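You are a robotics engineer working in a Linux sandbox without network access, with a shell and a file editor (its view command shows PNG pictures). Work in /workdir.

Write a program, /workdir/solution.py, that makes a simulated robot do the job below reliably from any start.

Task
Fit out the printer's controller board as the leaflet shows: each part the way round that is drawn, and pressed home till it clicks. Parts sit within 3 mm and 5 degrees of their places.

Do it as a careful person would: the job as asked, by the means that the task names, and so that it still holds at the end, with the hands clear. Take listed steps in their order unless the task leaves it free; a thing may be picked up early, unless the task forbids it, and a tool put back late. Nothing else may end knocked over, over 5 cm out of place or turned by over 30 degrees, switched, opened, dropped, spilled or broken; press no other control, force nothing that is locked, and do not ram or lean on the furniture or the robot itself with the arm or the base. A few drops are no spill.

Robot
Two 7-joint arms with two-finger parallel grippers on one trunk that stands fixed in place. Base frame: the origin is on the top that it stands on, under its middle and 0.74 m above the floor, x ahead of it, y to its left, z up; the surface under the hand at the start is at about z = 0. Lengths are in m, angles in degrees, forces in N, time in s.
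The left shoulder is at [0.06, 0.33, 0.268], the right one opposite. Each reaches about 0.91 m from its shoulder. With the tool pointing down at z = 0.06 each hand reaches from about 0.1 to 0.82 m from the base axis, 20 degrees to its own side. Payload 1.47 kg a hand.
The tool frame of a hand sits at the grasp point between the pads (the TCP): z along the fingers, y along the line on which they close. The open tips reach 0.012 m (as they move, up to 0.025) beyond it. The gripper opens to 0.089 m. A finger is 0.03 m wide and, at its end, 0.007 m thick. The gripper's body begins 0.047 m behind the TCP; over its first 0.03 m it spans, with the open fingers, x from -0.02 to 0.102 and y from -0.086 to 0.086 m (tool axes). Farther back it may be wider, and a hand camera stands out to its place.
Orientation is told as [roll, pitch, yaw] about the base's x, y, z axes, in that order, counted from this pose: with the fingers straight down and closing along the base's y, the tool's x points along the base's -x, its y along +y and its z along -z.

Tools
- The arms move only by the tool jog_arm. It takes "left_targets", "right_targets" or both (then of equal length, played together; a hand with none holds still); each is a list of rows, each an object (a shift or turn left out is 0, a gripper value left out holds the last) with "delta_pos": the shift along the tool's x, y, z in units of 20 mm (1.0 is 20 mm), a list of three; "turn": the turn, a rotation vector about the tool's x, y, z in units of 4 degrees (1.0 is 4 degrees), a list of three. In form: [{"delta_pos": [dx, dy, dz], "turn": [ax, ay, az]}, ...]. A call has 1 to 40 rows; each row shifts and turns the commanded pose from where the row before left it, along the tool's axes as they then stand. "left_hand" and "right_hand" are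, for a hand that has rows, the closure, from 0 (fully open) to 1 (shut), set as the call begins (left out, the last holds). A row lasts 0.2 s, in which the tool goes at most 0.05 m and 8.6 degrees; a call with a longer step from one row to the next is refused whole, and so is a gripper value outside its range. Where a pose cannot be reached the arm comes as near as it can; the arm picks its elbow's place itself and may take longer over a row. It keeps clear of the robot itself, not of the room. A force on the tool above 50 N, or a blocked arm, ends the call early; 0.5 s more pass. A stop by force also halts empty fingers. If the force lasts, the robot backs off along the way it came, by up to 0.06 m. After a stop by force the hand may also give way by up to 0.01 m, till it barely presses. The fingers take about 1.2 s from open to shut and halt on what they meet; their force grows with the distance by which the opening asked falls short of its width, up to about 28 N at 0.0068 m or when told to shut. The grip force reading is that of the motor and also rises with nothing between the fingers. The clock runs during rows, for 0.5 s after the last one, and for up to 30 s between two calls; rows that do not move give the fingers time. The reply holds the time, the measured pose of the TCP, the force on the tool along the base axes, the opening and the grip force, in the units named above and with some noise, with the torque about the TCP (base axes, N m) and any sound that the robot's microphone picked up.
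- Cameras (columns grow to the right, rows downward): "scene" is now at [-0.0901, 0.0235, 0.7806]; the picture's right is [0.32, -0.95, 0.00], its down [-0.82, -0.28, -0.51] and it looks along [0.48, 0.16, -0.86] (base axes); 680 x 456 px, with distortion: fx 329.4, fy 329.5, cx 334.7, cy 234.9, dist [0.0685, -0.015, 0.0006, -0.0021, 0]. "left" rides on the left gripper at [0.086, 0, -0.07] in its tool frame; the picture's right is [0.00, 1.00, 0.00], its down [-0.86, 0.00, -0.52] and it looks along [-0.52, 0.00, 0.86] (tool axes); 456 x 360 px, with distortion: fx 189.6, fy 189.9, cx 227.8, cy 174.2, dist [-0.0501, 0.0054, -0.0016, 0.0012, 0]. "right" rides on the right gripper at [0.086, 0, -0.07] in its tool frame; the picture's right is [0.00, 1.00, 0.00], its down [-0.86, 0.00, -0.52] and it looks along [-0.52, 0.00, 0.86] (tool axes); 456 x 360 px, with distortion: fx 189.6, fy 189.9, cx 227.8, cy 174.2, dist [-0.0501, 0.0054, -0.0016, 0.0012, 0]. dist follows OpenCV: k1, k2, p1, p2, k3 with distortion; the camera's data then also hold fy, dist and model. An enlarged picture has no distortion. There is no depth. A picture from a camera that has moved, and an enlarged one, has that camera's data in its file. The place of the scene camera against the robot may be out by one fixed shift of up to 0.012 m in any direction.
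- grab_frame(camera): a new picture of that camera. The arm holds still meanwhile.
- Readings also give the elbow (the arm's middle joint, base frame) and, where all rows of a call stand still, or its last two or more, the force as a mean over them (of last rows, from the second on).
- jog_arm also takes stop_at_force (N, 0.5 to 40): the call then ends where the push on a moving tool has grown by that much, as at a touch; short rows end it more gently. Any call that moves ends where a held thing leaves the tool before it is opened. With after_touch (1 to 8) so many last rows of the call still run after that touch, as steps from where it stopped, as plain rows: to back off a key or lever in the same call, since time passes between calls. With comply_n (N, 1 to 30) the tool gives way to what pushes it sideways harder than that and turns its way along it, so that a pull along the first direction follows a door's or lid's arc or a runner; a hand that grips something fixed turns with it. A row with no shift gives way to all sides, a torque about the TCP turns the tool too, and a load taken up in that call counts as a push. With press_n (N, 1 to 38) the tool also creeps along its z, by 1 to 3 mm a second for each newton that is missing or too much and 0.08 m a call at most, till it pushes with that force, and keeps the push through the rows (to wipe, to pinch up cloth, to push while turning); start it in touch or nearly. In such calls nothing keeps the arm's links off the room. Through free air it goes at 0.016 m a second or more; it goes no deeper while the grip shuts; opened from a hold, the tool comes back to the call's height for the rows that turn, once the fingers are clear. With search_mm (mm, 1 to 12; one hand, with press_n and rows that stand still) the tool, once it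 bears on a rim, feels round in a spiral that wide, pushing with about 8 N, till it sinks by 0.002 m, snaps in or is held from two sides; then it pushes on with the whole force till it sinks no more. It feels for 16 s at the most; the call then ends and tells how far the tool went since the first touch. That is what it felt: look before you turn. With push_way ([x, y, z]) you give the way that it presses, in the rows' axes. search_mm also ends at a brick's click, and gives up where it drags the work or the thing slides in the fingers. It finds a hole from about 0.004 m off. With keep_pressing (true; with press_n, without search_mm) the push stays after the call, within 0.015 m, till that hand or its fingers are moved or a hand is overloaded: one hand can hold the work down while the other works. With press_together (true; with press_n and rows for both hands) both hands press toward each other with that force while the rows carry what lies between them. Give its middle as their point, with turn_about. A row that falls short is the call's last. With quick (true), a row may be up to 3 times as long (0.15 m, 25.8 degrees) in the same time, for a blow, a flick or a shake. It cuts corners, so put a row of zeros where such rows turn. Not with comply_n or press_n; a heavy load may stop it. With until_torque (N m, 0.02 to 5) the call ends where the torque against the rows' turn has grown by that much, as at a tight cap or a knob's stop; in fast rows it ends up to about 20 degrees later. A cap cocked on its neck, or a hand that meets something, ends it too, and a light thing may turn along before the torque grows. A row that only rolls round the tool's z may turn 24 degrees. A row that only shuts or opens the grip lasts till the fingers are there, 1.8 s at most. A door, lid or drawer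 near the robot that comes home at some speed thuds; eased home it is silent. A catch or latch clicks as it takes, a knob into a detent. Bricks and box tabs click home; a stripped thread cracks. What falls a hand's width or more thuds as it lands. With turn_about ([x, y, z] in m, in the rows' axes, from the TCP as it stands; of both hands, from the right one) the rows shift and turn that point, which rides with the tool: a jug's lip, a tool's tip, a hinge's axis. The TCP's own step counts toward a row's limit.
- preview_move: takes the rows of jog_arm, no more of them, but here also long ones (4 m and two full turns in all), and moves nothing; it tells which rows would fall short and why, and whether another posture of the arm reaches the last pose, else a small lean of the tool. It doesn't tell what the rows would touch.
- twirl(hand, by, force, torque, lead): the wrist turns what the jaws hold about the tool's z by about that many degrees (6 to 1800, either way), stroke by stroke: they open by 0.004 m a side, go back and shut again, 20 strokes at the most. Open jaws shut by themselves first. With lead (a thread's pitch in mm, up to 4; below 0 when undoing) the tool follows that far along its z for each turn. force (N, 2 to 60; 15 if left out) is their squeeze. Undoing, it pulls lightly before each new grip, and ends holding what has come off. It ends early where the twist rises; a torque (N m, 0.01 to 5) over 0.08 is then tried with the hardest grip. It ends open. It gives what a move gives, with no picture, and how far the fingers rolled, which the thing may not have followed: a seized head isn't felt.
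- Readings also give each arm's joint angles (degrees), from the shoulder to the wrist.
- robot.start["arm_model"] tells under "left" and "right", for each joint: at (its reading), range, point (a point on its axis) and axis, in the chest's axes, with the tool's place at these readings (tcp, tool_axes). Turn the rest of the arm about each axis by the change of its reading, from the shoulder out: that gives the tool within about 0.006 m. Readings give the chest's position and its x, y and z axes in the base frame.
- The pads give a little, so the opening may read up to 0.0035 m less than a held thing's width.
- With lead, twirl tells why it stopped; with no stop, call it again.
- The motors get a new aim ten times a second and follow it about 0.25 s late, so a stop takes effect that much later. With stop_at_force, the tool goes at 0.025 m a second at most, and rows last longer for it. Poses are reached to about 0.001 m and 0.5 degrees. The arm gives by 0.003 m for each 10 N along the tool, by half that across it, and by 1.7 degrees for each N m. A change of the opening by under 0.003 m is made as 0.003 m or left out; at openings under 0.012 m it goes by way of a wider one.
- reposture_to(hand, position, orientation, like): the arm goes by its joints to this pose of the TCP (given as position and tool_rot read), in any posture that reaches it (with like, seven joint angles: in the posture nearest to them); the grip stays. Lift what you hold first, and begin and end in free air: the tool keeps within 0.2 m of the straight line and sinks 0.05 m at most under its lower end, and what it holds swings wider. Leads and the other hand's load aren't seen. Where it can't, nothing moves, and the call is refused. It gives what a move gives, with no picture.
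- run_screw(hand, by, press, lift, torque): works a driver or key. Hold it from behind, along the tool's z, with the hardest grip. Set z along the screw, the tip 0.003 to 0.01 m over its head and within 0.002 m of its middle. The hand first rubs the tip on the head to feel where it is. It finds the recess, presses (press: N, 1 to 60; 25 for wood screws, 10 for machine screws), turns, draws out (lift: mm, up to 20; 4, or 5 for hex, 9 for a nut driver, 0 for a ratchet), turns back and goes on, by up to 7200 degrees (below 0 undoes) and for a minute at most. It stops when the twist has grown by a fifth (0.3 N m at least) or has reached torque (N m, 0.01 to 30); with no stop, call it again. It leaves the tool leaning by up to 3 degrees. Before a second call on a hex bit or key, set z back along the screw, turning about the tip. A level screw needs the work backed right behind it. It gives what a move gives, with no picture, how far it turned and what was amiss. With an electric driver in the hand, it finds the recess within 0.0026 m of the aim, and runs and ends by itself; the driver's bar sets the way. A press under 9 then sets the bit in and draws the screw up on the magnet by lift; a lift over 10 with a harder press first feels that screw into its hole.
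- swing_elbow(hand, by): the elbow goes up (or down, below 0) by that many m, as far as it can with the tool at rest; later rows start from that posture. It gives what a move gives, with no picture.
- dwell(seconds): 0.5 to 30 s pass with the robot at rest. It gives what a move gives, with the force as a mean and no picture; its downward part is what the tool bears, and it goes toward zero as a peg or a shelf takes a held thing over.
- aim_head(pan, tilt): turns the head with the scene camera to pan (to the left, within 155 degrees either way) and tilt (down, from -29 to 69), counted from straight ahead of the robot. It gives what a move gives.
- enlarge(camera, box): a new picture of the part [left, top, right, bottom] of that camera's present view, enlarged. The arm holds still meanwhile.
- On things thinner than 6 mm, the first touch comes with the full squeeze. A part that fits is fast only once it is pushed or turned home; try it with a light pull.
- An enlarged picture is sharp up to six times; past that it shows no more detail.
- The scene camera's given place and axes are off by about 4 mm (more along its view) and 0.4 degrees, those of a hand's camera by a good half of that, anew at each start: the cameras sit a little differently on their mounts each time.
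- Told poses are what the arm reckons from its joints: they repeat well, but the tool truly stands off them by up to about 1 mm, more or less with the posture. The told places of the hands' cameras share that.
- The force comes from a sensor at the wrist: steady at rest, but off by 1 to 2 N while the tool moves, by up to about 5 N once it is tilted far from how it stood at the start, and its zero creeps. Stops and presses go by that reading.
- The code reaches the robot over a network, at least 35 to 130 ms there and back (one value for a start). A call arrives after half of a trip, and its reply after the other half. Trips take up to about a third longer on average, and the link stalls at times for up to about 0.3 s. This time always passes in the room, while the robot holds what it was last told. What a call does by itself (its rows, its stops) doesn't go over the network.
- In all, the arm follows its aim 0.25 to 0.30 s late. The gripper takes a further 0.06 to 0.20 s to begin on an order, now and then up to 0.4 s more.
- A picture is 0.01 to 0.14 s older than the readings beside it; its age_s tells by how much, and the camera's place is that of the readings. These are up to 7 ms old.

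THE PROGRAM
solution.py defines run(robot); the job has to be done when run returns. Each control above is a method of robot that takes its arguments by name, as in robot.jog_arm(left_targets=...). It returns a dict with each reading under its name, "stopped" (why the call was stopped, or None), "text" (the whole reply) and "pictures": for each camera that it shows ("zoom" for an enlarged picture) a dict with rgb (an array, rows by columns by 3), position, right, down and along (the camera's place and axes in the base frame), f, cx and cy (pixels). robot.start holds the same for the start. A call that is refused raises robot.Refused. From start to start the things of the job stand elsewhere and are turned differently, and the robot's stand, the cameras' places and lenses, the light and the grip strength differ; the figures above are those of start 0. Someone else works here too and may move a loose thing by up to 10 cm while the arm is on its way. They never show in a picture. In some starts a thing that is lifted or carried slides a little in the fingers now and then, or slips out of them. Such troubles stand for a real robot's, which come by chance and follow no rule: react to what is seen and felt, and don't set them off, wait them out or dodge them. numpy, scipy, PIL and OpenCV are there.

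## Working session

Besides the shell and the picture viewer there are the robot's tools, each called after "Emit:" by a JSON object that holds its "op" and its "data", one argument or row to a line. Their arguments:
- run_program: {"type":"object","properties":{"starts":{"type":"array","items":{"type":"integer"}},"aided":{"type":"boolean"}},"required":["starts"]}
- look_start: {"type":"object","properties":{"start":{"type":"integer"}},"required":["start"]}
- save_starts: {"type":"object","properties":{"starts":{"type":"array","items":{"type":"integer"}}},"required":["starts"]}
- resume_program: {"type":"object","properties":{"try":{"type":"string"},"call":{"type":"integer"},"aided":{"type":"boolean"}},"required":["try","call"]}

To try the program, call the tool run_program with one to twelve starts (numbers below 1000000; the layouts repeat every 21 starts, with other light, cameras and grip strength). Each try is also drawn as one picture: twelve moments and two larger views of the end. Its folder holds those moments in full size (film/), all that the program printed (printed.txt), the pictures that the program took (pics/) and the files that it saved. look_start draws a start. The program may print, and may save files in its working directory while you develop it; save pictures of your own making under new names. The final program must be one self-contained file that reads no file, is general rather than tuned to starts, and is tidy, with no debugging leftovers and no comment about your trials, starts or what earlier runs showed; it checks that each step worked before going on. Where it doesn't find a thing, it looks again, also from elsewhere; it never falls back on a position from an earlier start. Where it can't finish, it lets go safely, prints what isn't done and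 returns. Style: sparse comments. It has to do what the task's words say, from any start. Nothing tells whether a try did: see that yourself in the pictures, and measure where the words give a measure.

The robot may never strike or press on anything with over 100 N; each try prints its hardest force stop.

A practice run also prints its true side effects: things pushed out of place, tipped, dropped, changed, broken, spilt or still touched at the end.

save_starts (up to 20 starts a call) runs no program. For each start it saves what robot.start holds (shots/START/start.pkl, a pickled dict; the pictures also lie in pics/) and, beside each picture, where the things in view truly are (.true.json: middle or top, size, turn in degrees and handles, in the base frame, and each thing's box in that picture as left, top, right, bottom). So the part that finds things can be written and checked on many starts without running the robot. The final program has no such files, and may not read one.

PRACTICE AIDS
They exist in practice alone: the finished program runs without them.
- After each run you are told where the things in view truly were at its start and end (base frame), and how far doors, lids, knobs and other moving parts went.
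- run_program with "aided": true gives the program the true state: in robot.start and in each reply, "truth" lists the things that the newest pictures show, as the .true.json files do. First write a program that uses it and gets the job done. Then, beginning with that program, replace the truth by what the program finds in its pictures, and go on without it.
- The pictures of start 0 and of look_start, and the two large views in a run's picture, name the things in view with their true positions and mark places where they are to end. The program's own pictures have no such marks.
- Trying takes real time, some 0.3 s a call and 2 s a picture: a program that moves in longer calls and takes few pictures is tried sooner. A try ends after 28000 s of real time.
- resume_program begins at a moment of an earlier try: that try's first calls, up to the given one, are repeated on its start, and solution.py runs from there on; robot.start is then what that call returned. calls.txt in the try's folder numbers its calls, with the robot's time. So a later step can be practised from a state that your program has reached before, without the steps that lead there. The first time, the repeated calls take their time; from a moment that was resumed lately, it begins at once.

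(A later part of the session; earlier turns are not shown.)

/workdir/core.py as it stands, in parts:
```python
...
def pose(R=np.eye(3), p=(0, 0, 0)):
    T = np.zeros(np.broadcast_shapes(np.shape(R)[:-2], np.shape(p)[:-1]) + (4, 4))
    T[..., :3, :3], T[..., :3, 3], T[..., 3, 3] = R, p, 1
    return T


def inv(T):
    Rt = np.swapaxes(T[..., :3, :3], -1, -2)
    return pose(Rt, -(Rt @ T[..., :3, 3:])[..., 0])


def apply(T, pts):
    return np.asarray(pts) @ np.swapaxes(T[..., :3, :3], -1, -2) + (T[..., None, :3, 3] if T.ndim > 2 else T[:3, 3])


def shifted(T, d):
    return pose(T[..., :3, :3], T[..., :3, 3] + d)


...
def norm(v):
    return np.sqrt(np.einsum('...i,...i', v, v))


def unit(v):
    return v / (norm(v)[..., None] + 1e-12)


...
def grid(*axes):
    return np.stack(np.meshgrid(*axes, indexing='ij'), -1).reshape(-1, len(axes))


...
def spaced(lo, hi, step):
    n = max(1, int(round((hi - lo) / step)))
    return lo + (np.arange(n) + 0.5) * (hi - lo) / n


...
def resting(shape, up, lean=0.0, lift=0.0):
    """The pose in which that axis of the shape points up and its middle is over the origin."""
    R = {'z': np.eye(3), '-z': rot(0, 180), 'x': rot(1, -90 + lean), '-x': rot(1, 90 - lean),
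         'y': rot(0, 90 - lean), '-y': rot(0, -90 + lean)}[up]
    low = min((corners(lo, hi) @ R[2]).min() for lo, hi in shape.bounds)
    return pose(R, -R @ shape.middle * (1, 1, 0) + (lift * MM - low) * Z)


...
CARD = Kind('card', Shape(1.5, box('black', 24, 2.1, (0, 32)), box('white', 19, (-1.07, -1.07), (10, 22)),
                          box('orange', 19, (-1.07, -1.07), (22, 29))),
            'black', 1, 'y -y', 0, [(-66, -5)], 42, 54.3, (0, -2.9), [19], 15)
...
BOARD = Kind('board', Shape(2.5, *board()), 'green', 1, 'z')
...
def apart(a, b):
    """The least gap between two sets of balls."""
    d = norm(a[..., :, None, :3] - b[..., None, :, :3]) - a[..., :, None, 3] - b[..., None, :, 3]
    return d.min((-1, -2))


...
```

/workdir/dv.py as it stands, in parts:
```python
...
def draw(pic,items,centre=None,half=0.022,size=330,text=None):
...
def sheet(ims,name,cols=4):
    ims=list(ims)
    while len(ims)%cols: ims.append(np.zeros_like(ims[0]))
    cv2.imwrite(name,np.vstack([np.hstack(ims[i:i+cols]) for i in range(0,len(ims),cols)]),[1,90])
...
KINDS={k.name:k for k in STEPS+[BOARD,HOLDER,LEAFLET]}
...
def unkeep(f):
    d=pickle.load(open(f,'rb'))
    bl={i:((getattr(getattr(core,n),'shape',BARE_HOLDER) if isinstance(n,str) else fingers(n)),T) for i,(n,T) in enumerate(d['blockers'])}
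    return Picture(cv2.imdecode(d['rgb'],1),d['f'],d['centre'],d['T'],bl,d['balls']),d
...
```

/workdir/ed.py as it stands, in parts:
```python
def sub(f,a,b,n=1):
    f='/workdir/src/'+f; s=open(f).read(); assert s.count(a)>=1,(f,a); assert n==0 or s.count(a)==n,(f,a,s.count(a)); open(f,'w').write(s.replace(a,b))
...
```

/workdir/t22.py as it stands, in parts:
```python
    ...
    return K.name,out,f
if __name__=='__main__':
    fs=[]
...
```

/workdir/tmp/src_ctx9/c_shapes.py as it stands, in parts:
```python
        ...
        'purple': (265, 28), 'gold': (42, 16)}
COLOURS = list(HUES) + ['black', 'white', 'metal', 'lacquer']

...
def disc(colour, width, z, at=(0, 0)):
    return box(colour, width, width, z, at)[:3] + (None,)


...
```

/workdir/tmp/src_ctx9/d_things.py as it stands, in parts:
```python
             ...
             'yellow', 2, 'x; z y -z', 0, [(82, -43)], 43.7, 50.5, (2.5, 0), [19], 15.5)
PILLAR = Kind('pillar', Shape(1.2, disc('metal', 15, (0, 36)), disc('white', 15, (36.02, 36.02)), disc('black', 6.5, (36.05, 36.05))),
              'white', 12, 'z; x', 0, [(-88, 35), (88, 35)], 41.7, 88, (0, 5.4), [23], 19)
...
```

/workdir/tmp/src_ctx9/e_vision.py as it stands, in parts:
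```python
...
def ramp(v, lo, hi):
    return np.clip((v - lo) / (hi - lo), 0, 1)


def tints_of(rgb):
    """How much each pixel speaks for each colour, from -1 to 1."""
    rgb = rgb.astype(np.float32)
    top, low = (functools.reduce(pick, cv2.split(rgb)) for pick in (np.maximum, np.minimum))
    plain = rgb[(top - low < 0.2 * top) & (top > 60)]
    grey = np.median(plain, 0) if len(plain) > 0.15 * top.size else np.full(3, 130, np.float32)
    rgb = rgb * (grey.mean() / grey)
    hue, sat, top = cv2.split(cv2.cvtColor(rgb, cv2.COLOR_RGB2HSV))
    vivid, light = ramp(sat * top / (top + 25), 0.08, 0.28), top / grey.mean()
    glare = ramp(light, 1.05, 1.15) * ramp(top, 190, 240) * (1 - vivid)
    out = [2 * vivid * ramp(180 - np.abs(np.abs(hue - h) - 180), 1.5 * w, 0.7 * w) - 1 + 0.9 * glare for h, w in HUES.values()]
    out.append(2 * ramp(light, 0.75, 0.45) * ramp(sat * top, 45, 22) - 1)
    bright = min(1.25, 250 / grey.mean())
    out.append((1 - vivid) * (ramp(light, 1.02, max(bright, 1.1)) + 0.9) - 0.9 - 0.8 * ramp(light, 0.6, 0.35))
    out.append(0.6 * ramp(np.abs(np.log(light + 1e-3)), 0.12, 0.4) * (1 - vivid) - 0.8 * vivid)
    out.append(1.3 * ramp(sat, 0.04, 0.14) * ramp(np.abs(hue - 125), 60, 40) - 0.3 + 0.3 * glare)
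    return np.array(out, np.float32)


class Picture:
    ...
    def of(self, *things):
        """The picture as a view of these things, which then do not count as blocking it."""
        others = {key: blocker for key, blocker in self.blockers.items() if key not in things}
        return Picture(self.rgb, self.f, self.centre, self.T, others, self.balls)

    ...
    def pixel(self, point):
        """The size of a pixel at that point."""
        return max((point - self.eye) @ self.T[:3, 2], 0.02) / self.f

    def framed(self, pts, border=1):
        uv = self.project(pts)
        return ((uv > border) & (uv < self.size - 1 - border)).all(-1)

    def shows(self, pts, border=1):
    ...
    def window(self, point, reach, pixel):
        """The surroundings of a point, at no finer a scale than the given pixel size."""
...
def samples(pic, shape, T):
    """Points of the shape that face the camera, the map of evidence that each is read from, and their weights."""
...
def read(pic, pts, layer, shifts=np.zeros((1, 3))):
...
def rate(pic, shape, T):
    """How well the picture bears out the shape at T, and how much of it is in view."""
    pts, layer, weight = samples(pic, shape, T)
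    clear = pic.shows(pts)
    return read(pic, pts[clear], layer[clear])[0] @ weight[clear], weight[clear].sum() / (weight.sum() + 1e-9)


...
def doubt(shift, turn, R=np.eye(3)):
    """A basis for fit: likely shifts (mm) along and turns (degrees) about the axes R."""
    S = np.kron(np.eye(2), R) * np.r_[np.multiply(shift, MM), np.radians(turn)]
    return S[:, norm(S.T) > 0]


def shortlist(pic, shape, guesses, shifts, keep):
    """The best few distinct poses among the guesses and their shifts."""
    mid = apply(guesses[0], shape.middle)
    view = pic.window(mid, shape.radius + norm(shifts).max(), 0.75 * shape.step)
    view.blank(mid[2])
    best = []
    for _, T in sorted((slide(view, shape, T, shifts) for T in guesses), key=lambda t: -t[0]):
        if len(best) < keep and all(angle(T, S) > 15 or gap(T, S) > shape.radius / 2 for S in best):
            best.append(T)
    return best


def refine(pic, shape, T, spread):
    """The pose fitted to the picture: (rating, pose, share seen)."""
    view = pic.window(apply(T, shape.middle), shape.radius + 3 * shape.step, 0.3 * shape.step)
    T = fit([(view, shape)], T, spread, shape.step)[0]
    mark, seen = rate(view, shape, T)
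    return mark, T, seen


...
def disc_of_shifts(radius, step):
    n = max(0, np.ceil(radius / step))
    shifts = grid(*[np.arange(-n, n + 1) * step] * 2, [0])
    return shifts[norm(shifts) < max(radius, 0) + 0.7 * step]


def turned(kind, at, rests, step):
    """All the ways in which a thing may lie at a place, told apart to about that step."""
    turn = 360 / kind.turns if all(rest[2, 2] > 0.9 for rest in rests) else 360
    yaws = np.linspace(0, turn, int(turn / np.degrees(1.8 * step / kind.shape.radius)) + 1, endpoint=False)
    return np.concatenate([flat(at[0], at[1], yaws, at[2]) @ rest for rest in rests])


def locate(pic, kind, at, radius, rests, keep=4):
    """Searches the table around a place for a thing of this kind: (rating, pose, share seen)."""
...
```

View /workdir/tmp/a.jpg

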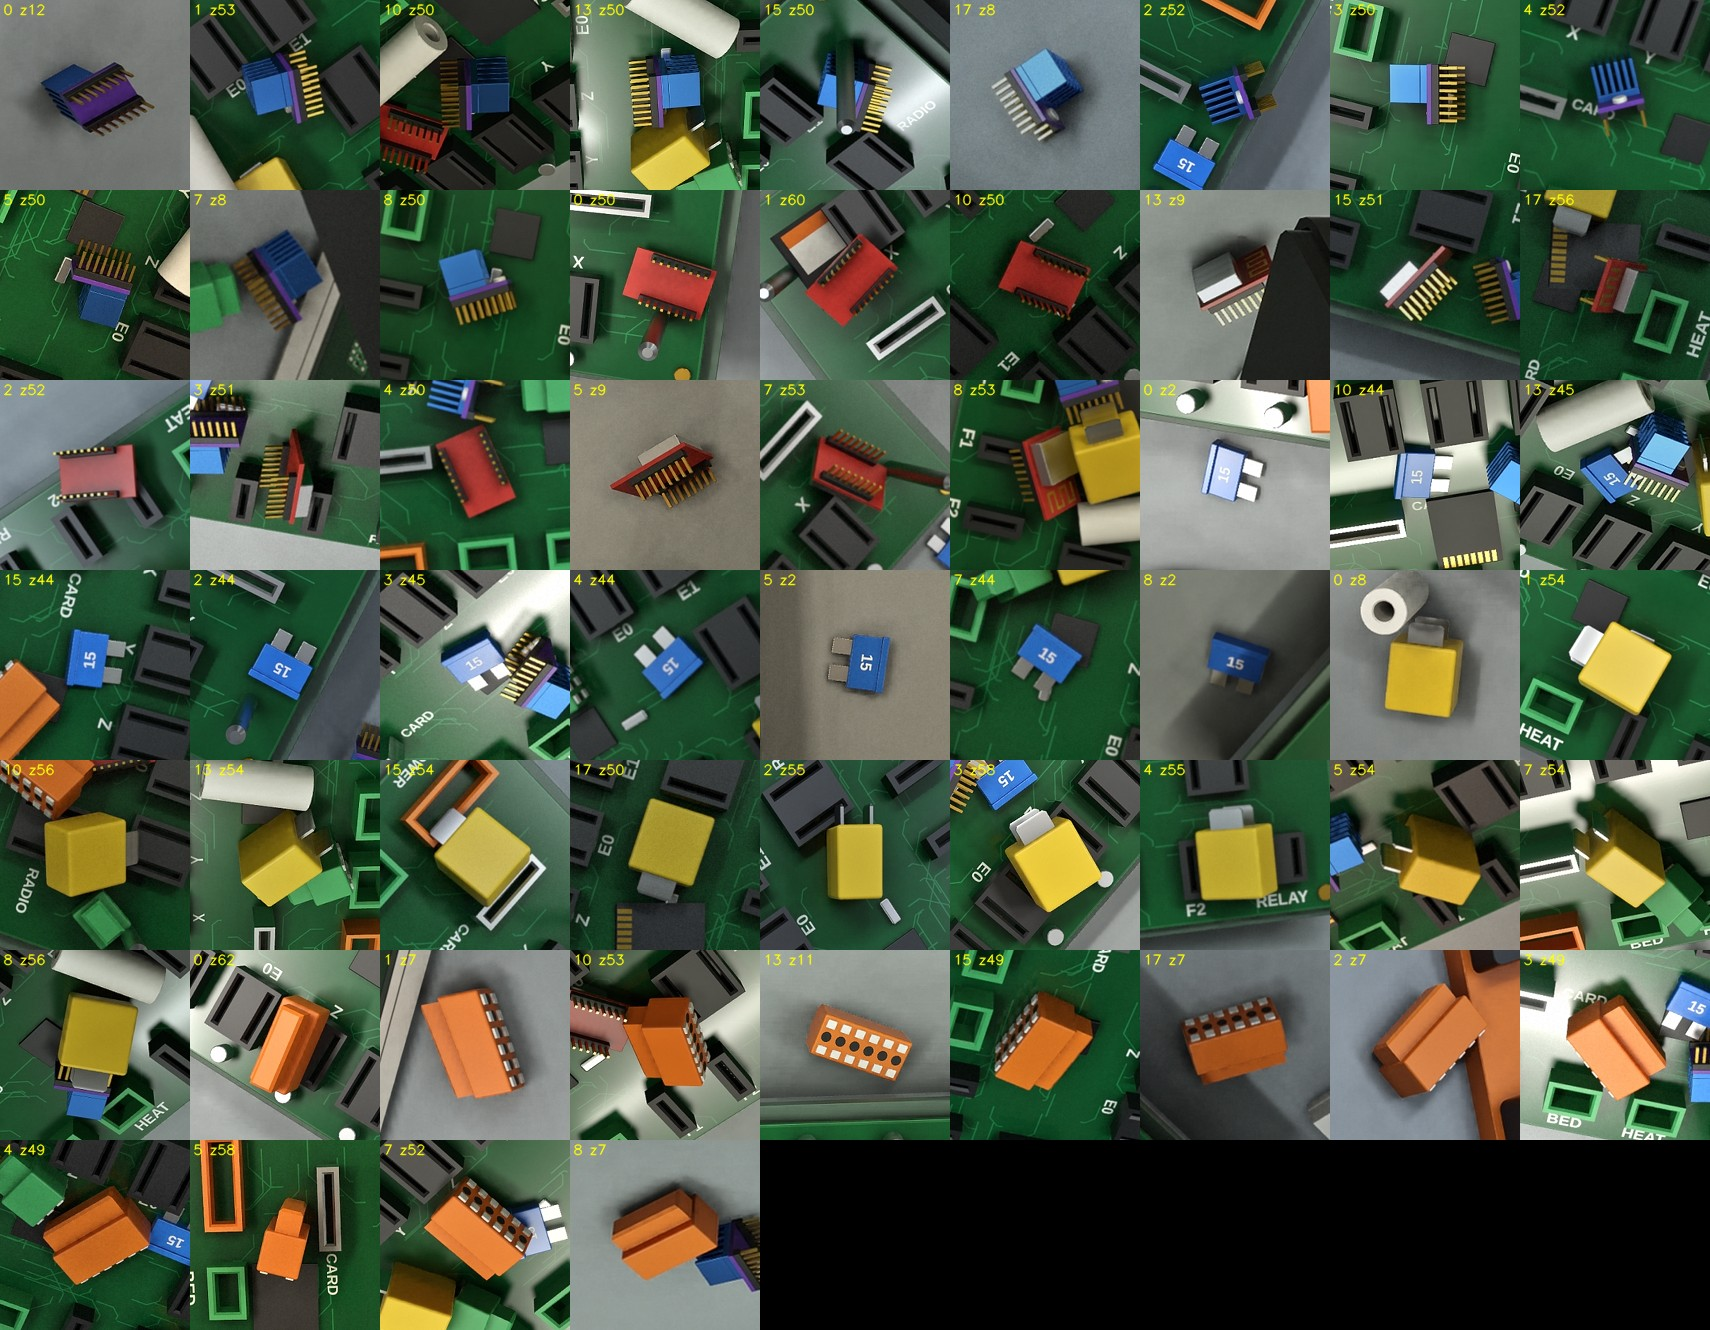

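View /workdir/tmp/b.jpg

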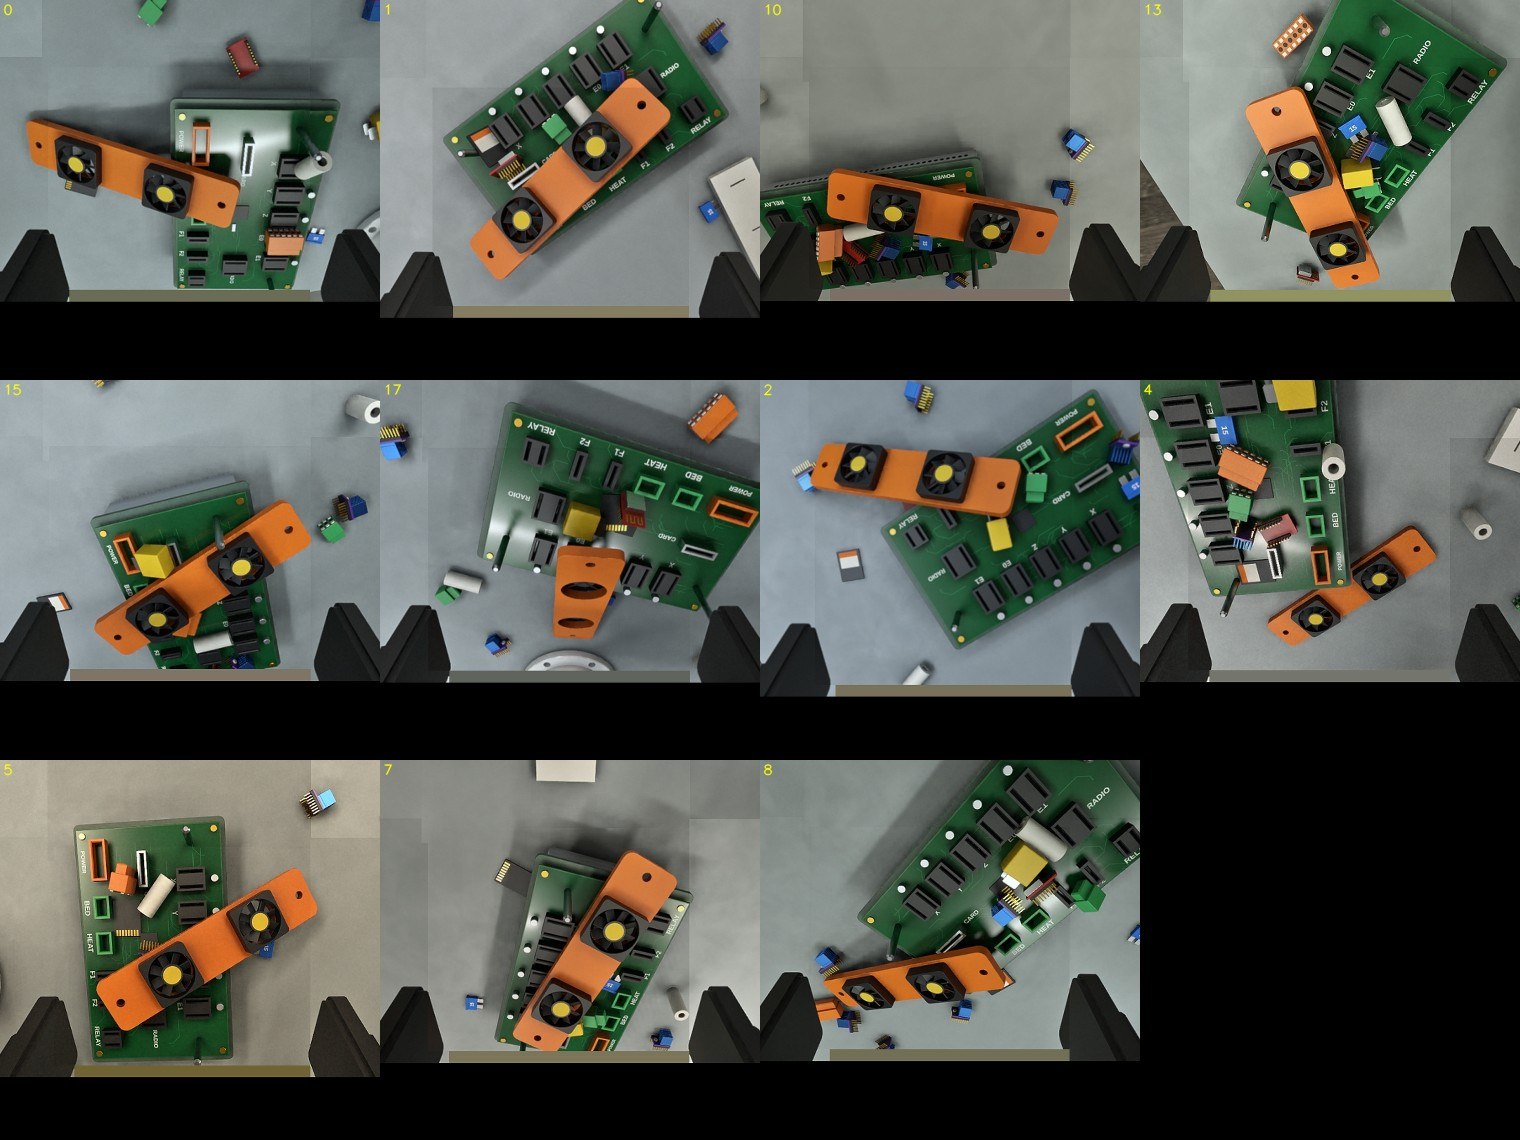

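```bash
cd /workdir && grep -h "fit card" runs/02[3-6]_start*/log.txt | awk '{print $6}' | sort -n | tr '\n' ' ' | cut -c1-600; echo; OMP_NUM_THREADS=1 python - <<'E'
from dv import *
ims=[]
for f in sorted(glob.glob('runs/026_start*/k*_pick_card.pkl'))[:14]:
    pic,d=unkeep(f)
    ims.append(draw(pic,[(CARD.shape,d['T0'])],None,0.028,330,f.split('/')[1][9:]+' '+f.split('/')[2][:5]))
sheet(ims,f'tmp/a.jpg',5)
E
for s in 0 1 2 3 4 5 7 8 10 13 15 17; do grep -h "fit card" runs/026_start$s/log.txt | head -1; done
```

```text
0.37 0.37 0.43 0.51 0.51 0.53 0.53 0.56 0.63 0.64 0.69 0.70 0.78 0.79 0.80 0.81 0.82 0.82 0.85 0.87 0.88 0.89 0.89 0.89 0.90 0.90 0.91 0.92 0.92 0.92 0.92 0.92 0.92 0.92 0.93 0.94 0.94 0.94 0.94 0.94 0.94 0.94 0.94 0.96 0.96 0.96 0.96 0.96 0.97 0.98 0.98 0.98 0.98 0.98 0.98 

    . 104s c61 fit card 0.78 [0.7 1.0 -0.0 -0.4 -0.3 -2.1]
    . 86s c55 fit card 0.79 [1.1 0.3 -0.1 -0.3 0.0 -1.6]
    . 97s c60 fit card 0.63 [1.7 0.3 -0.0 -0.1 0.0 -1.7]
    . 119s c66 fit card 0.37 [-0.3 0.6 -0.0 -0.3 -0.2 -0.9]
    . 231s c177 fit card 0.51 [-0.1 -0.5 -0.0 0.1 0.1 -3.2]
    . 88s c55 fit card 0.90 [0.6 2.1 -0.0 -0.0 0.0 -0.7]
    . 60s c30 fit card 0.91 [-0.2 0.2 -0.0 -0.4 -0.6 -0.9]
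    . 94s c58 fit card 0.94 [0.1 0.3 -0.0 -0.4 -0.3 1.0]
    . 218s c169 fit card 0.97 [0.3 0.4 -0.0 -0.6 -0.4 -0.7]
    . 130s c87 fit card 0.82 [0.0 0.4 0.0 -0.2 -0.2 1.1]
    . 310s c230 fit card 0.43 [0.6 0.6 -0.0 -0.1 -0.1 3.4]
    . 92s c57 fit card 0.51 [0.9 0.3 -0.0 0.3 0.3 1.3]
```

View /workdir/tmp/a.jpg

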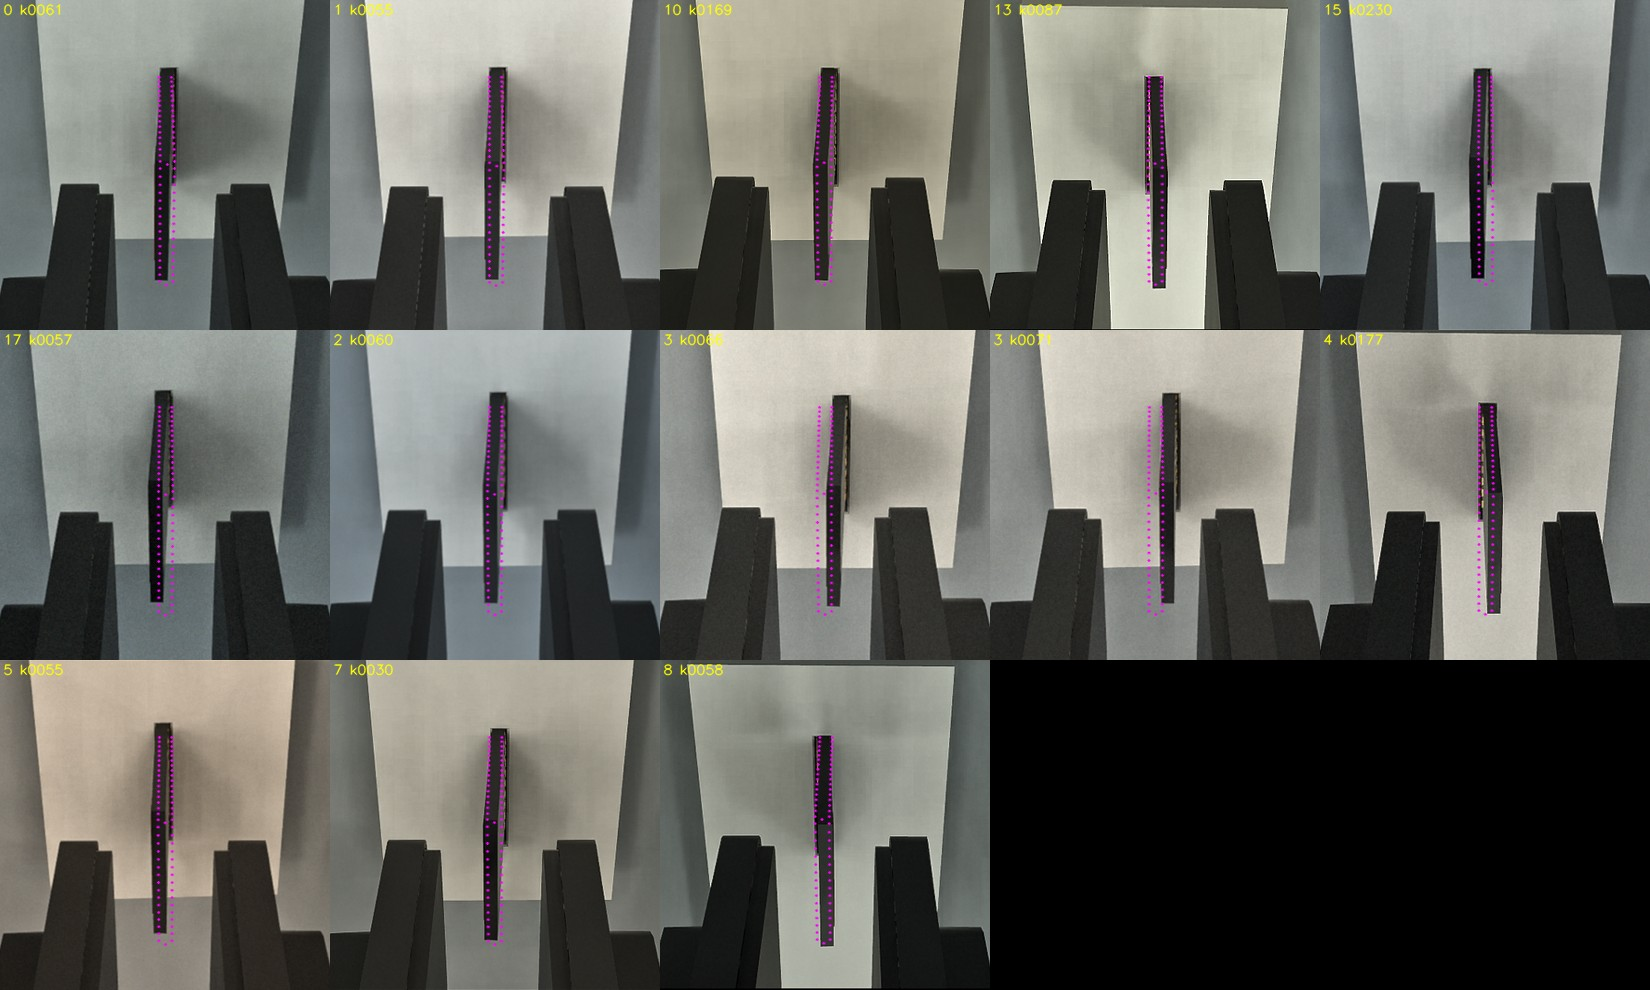

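```bash
cd /workdir && cat ed.py && cat > t40.py <<'E'
from dv import *
import sys,core
def cases(kinds=None):
    for f in sorted(glob.glob('runs/026_start*/k*_dropA_*.pkl')):
        k=f.split('dropA_')[1][:-4].replace('_',' ')
        if kinds and k.split()[0] not in kinds: continue
        n=int(f.split('/')[-1][1:5]); d=f.rsplit('/',1)[0]
        nxt=lambda t:[g for g in sorted(glob.glob(f"{d}/k*_drop{t}_{k.replace(' ','_')}.pkl"))]
        yield f,KINDS[k],nxt('B'),nxt('C')
def fixboard(pic,T):
    key=[k for k,(s,_) in pic.blockers.items() if s is BOARD.shape][0]
    v=pic.of(key)
    m,T2,seen=max([refine(v,BOARD.shape,T,doubt((3,3,1),(.3,.3,5))),locate(v,BOARD,apply(T,BOARD.shape.middle)*(1,1,0),0.02,BOARD.usual,2)],key=lambda t:t[0])
    pic.blockers[key]=BOARD.shape,T2
    return T2,m/max(seen,.5)
def faces(shape):
    return [resting(shape,up) for up in 'x -x y -y z -z'.split()]
def suspects(pic,kind,board,at,radius=0.3):
    shape=kind.shape.rough
    step=max(shape.step,0.0022); half=0.05 if not kind.large else 0.15
    shifts=grid(*[spaced(-half,half,step)]*2,[0])
    tiles=[p for p in disc_of_shifts(radius-half,2*half)+at if pic.framed(p,-half/pic.pixel(p))]
    tiles+=[p for p in apply(board,grid((-0.07,0,0.07),(-0.03,0.03),[0.0414]) if not kind.large else [(0,0,0.05)]) if pic.framed(p,-half/pic.pixel(p))]
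    found=[T for p in tiles for T in shortlist(pic,shape,turned(kind,p,kind.rests,1.3*step),shifts,2,step)]
    out=[]
    for T in found:
        v=pic.window(apply(T,shape.middle),shape.radius,0.6*step)
        out.append((rate(v,shape,T)[0],T))
    return sorted(out,key=lambda t:-t[0])
if __name__=='__main__':
  for f,kind,B,C in cases(sys.argv[1:]):
    if not B: continue
    pic,d=unkeep(f); c=unkeep(B[0])[1]['c']
    t=time.time(); board,bm=fixboard(pic,d['board'])
    s=suspects(pic,kind,board,d['at']*(1,1,0))
    ray=unit(c-pic.eye)
    hit=[i for i,(m,T) in enumerate(s) if norm(np.cross(apply(T,kind.shape.middle)-c,ray))<0.008]
    print(f.split('/')[1][9:],kind.name,'z%.0f'%(c[2]*1000),'vis',pic.shows(c[None])[0],'board %.2f'%bm,'rank',hit[:1],'mark',[round(float(s[i][0]),2) for i in hit[:1]],'decoy',[round(float(m),2) for i,(m,T) in enumerate(s) if i not in hit][:2],'%.0fs'%(time.time()-t),flush=True)
E
python - <<'E'
from ed import *
sub('e_vision.py','''def shortlist(pic, shape, guesses, shifts, keep):
    """The best few distinct poses among the guesses and their shifts."""
    mid = apply(guesses[0], shape.middle)
    view = pic.window(mid, shape.radius + norm(shifts).max(), 0.75 * shape.step)''','''def shortlist(pic, shape, guesses, shifts, keep, step=0.0):
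    """The best few distinct poses among the guesses and their shifts, which are a step apart."""
    mid = apply(guesses[0], shape.middle)
    view = pic.window(mid, shape.radius + norm(shifts).max(), 0.75 * max(step, shape.step))''')
E
python build.py && (OMP_NUM_THREADS=1 timeout 560 python t40.py narrow card pillar fuse > tmp/o1.txt 2>&1 & OMP_NUM_THREADS=1 timeout 560 python t40.py driver radio relay wide > tmp/o2.txt 2>&1; wait); sort -k2,2 tmp/o1.txt tmp/o2.txt
```

```text
def sub(f,a,b,n=1):
    f='/workdir/src/'+f; s=open(f).read(); assert s.count(a)>=1,(f,a); assert n==0 or s.count(a)==n,(f,a,s.count(a)); open(f,'w').write(s.replace(a,b))
def cut(f,a,b,new):
    f='/workdir/src/'+f; s=open(f).read(); i=s.index(a); j=s.index(b,i+1) if b else len(s); open(f,'w').write(s[:i]+new+s[j:])
0 card z1 vis True board 2.26 rank [12] mark [0.32] decoy [1.19, 1.17] 12s
1 card z54 vis True board 2.30 rank [54] mark [-0.17] decoy [1.14, 1.1] 8s
10 card z43 vis True board 1.89 rank [0] mark [1.33] decoy [0.86, 0.7] 14s
13 card z1 vis True board 2.00 rank [0] mark [1.33] decoy [0.81, 0.76] 9s
15 card z1 vis True board 1.58 rank [0] mark [1.34] decoy [0.78, 0.77] 9s
17 card z43 vis False board 2.24 rank [0] mark [1.16] decoy [1.16, 1.14] 10s
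2 card z1 vis True board 2.32 rank [0] mark [1.22] decoy [0.3, 0.3] 8s
4 card z43 vis True board 1.91 rank [8] mark [0.62] decoy [1.08, 1.07] 13s
5 card z54 vis True board 2.42 rank [10] mark [0.64] decoy [1.26, 1.25] 12s
8 card z1 vis True board 2.25 rank [0] mark [1.59] decoy [1.11, 1.09] 13s
0 driver z12 vis True board 1.72 rank [0] mark [0.98] decoy [0.74, 0.71] 27s
1 driver z53 vis True board 1.87 rank [2] mark [0.89] decoy [1.11, 0.96] 23s
10 driver z50 vis True board 1.69 rank [0] mark [1.56] decoy [1.23, 0.97] 22s
13 driver z50 vis True board 1.98 rank [0] mark [1.46] decoy [1.15, 0.97] 25s
15 driver z50 vis False board 1.78 rank [9] mark [0.44] decoy [0.9, 0.87] 33s
17 driver z8 vis True board 2.13 rank [3] mark [0.58] decoy [0.87, 0.81] 28s
0 fuse z2 vis True board 1.98 rank [0] mark [0.89] decoy [0.42, 0.4] 10s
10 fuse z44 vis True board 1.65 rank [0] mark [1.12] decoy [0.76, 0.75] 13s
13 fuse z45 vis True board 2.11 rank [0] mark [1.18] decoy [0.75, 0.66] 9s
15 fuse z44 vis True board 2.19 rank [0] mark [1.42] decoy [0.96, 0.71] 11s
2 fuse z44 vis True board 2.15 rank [0] mark [1.45] decoy [0.44, 0.4] 9s
3 fuse z45 vis True board 2.07 rank [5] mark [0.54] decoy [0.69, 0.66] 9s
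4 fuse z44 vis True board 1.86 rank [0] mark [1.62] decoy [0.58, 0.46] 13s
5 fuse z2 vis True board 2.11 rank [0] mark [1.2] decoy [0.78, 0.66] 14s
7 fuse z44 vis True board 2.26 rank [0] mark [1.31] decoy [1.17, 1.11] 14s
8 fuse z2 vis True board 1.84 rank [0] mark [1.21] decoy [0.81, 0.77] 10s
0 narrow terminal z8 vis True board 2.03 rank [3] mark [1.12] decoy [1.29, 1.25] 17s
1 narrow terminal z49 vis True board 2.18 rank [0] mark [1.44] decoy [1.36, 1.15] 13s
10 narrow terminal z53 vis False board 1.87 rank [10] mark [0.86] decoy [1.34, 1.28] 14s
13 narrow terminal z50 vis True board 2.14 rank [0] mark [1.59] decoy [1.26, 1.24] 14s
15 narrow terminal z7 vis True board 2.32 rank [0] mark [1.47] decoy [1.3, 1.3] 13s
17 narrow terminal z7 vis True board 1.96 rank [0] mark [1.3] decoy [1.29, 1.25] 16s
2 narrow terminal z49 vis True board 2.32 rank [0] mark [1.4] decoy [1.01, 0.99] 17s
3 narrow terminal z7 vis False board 1.59 rank [] mark [] decoy [1.29, 1.24] 12s
4 narrow terminal z49 vis True board 2.17 rank [1] mark [1.34] decoy [1.37, 1.27] 13s
5 narrow terminal z8 vis True board 2.17 rank [0] mark [1.43] decoy [1.23, 1.23] 16s
7 narrow terminal z54 vis True board 2.01 rank [0] mark [1.5] decoy [1.38, 1.28] 19s
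8 narrow terminal z53 vis True board 2.10 rank [0] mark [1.45] decoy [1.26, 1.26] 18s
0 pillar z67 vis True board 1.77 rank [9] mark [0.55] decoy [0.67, 0.63] 11s
1 pillar z58 vis True board 2.16 rank [6] mark [0.35] decoy [0.52, 0.47] 10s
10 pillar z49 vis True board 2.01 rank [6] mark [0.43] decoy [0.82, 0.55] 11s
13 pillar z49 vis True board 2.35 rank [0] mark [0.43] decoy [0.4, 0.4] 10s
15 pillar z49 vis True board 1.80 rank [0] mark [0.66] decoy [0.66, 0.54] 13s
17 pillar z54 vis True board 1.80 rank [0] mark [0.65] decoy [0.54, 0.53] 9s
2 pillar z58 vis True board 2.20 rank [2] mark [0.42] decoy [0.62, 0.47] 12s
3 pillar z7 vis True board 1.77 rank [10] mark [0.32] decoy [0.8, 0.79] 12s
4 pillar z60 vis True board 2.25 rank [0] mark [0.8] decoy [0.45, 0.42] 12s
5 pillar z58 vis True board 2.22 rank [29] mark [0.21] decoy [0.47, 0.46] 10s
8 pillar z49 vis True board 2.23 rank [8] mark [0.36] decoy [0.67, 0.67] 16s
0 radio z50 vis True board 1.84 rank [0] mark [1.4] decoy [0.91, 0.83] 22s
1 radio z60 vis True board 2.06 rank [0] mark [1.23] decoy [0.95, 0.72] 23s
10 radio z50 vis True board 1.96 rank [0] mark [1.24] decoy [0.76, 0.56] 25s
13 radio z9 vis True board 1.85 rank [12] mark [0.43] decoy [0.88, 0.8] 26s
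15 radio z51 vis True board 2.13 rank [2] mark [0.78] decoy [0.86, 0.81] 21s
17 radio z56 vis True board 2.22 rank [1] mark [0.62] decoy [0.63, 0.58] 34s
0 relay z8 vis True board 1.92 rank [0] mark [1.58] decoy [0.22, 0.22] 25s
1 relay z54 vis True board 2.37 rank [0] mark [1.44] decoy [0.9, 0.51] 19s
10 relay z56 vis True board 2.03 rank [0] mark [1.13] decoy [0.37, 0.34] 18s
13 relay z54 vis True board 1.96 rank [0] mark [1.45] decoy [0.29, 0.26] 17s
15 relay z54 vis True board 2.07 rank [0] mark [1.53] decoy [0.24, 0.23] 25s
17 relay z50 vis True board 2.19 rank [0] mark [1.54] decoy [1.32, 1.28] 26s
0 wide terminal z62 vis True board 1.98 rank [0] mark [1.17] decoy [0.6, 0.42] 19s
1 wide terminal z7 vis True board 2.19 rank [0] mark [1.48] decoy [0.79, 0.78] 20s
10 wide terminal z53 vis True board 1.84 rank [0] mark [1.19] decoy [0.81, 0.76] 17s
13 wide terminal z11 vis True board 2.21 rank [0] mark [1.35] decoy [1.16, 1.14] 17s
15 wide terminal z49 vis True board 1.73 rank [0] mark [1.45] decoy [0.68, 0.64] 25s
17 wide terminal z7 vis True board 1.84 rank [1] mark [1.33] decoy [1.33, 0.84] 18s
```

```bash
cd /workdir && cat > t41.py <<'E'
from t40 import *
ims=[]
for f,kind,B,C in cases():
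    tag=f.split('/')[1][9:]+kind.name.split()[0]
    if tag not in sys.argv[2:]: continue
    pic,d=unkeep(f); c=unkeep(B[0])[1]['c']
    board,bm=fixboard(pic,d['board'])
    s=suspects(pic,kind,board,d['at']*(1,1,0))
    ims.append(draw(pic,[],c,0.03,220,tag))
    ims+=[draw(pic,[(kind.shape,T)],None,0.03,220,'%.2f'%m) for m,T in s[:3]]
sheet(ims,sys.argv[1],8)
E
(OMP_NUM_THREADS=1 python t41.py tmp/a.jpg 0card 17card 8card 0narrow 4narrow 17narrow 3pillar 8pillar 10pillar 0pillar & OMP_NUM_THREADS=1 python t41.py tmp/b.jpg 17driver 10driver 13radio 17relay 17wide 7fuse; wait); python -c "
import cv2,numpy as np
cv2.imwrite('/workdir/tmp/a.jpg',np.vstack([cv2.imread('/workdir/tmp/a.jpg'),cv2.imread('/workdir/tmp/b.jpg')]))"
```

```text
(no output)
```

View /workdir/tmp/a.jpg

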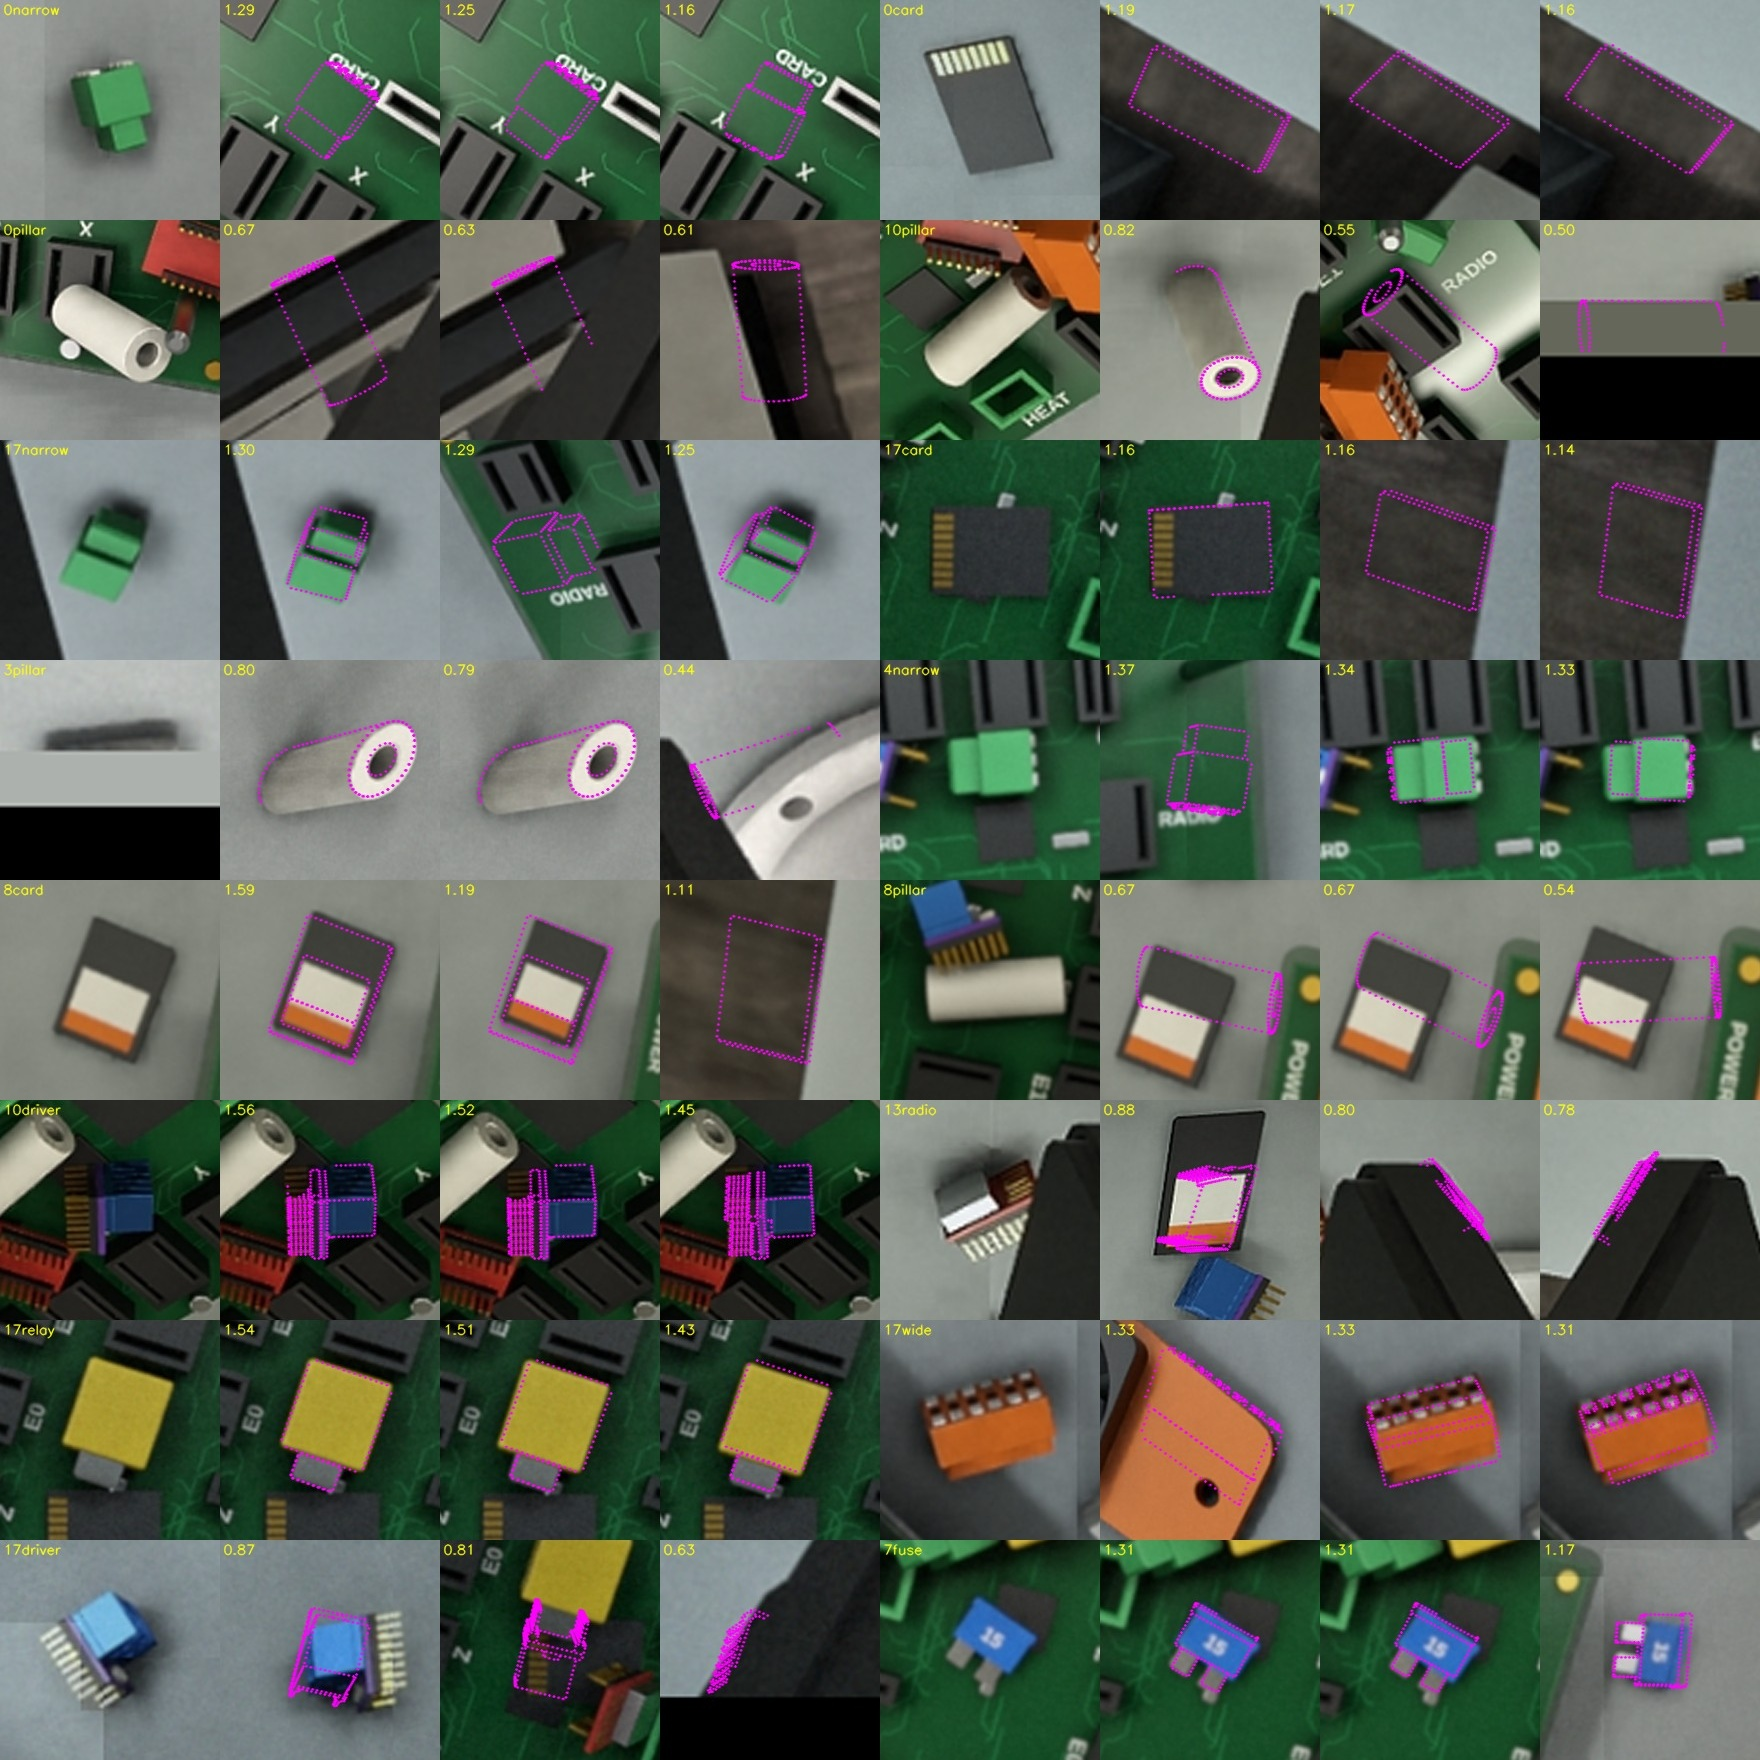

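```bash
cd /workdir && python - <<'E'
from ed import *
sub('c_shapes.py',"['black', 'white', 'metal', 'lacquer']","['black', 'white', 'metal', 'ivory', 'lacquer']")
sub('e_vision.py',"""    out.append(1.3 * ramp(sat""","""    out.append(out[-1] - 1.2 * ramp(light, 0.55, 0.35))
    out.append(1.3 * ramp(sat""")
sub('d_things.py',"disc('metal', 15, (0, 36))","disc('ivory', 15, (0, 36))")
E
python build.py; cat > t42.py <<'E'
from t40 import *
TIPS=grid(*[(0,-1,1)]*3)
def tumble(pic,shape,starts,keep=4):
    step=max(shape.step,0.0016)
    for by in (22,13,7):
        guesses=[]
        for T in starts:
            mid=apply(T,shape.middle)
            guesses+=list(pose(Rotation.from_rotvec(by*TIPS,degrees=True).as_matrix(),mid)@shifted(T,-mid))
        starts=shortlist(pic,shape,guesses,disc_of_shifts(2.5*step,0.7*step)@pic.T[:3,:3].T,keep,step)
    return starts
def likeness(pic,shape,T):
    view=pic.window(apply(T,shape.middle),shape.radius+3*shape.step,0.3*shape.step)
    pts,layer,weight=samples(view,shape,T)
    clear,edge=view.shows(pts),layer>=len(COLOURS)
    ev=read(view,pts,layer)[0]
    e,c=[ev[clear&k]@weight[clear&k]/(weight[clear&k].sum()+1e-9) for k in (edge,~edge)]
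    return e,c,weight[clear].sum()/weight.sum()
def score(l): return max(l[0],0)*np.clip(l[1]+0.4,0,1)*l[2]**.5
def known(pic,p):
    for s,T in pic.blockers.values():
        if s is not BOARD.shape and s.radius<0.11 and s.step!=0.0012 or s is PILLAR.shape:
            l=apply(inv(T),p)
            if norm(l-np.clip(l,s.lo,s.hi))<0.004: return True
if __name__=='__main__':
  res=[]
  for f,kind,B,C in cases(sys.argv[1:]):
    if not B: continue
    pic,d=unkeep(f); c=unkeep(B[0])[1]['c']
    t=time.time(); board,bm=fixboard(pic,d['board'])
    s=[(m,T) for m,T in suspects(pic,kind,board,d['at']*(1,1,0)) if not known(pic,apply(T,kind.shape.middle))]
    pickle.dump((board,s),open(f'tmp/sus_{f.split("/")[1][9:]}_{kind.name.split()[0]}.pkl','wb'))
    s=[(likeness(pic,kind.shape,refine(pic,kind.shape,T,doubt((3,3,.5),(10,10,10)))[1]),T) for m,T in s]
    s.sort(key=lambda t:-score(t[0]))
    ray=unit(c-pic.eye)
    hit=[i for i,(m,T) in enumerate(s) if norm(np.cross(apply(T,kind.shape.middle)-c,ray))<0.008]
    print(f.split('/')[1][9:],kind.name,'z%.0f'%(c[2]*1000),pic.shows(c[None])[0],'rank',hit[:1],[('%.2f'%score(s[i][0]),np.round(s[i][0],2).tolist()) for i in hit[:1]],'decoy',[('%.2f'%score(m),np.round(m,2).tolist()) for i,(m,T) in enumerate(s) if i not in hit][:1],'%.0fs'%(time.time()-t),flush=True)
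E
(OMP_NUM_THREADS=1 python t42.py narrow card pillar fuse wide > tmp/o1.txt 2>&1 & OMP_NUM_THREADS=1 python t42.py driver radio relay  > tmp/o2.txt 2>&1; wait); sort -k2,2 tmp/o1.txt tmp/o2.txt
```

```text
Still running in the background as job /tmp/bash_jobs.1000/9f49c62e8e70 (pid 10406).
```

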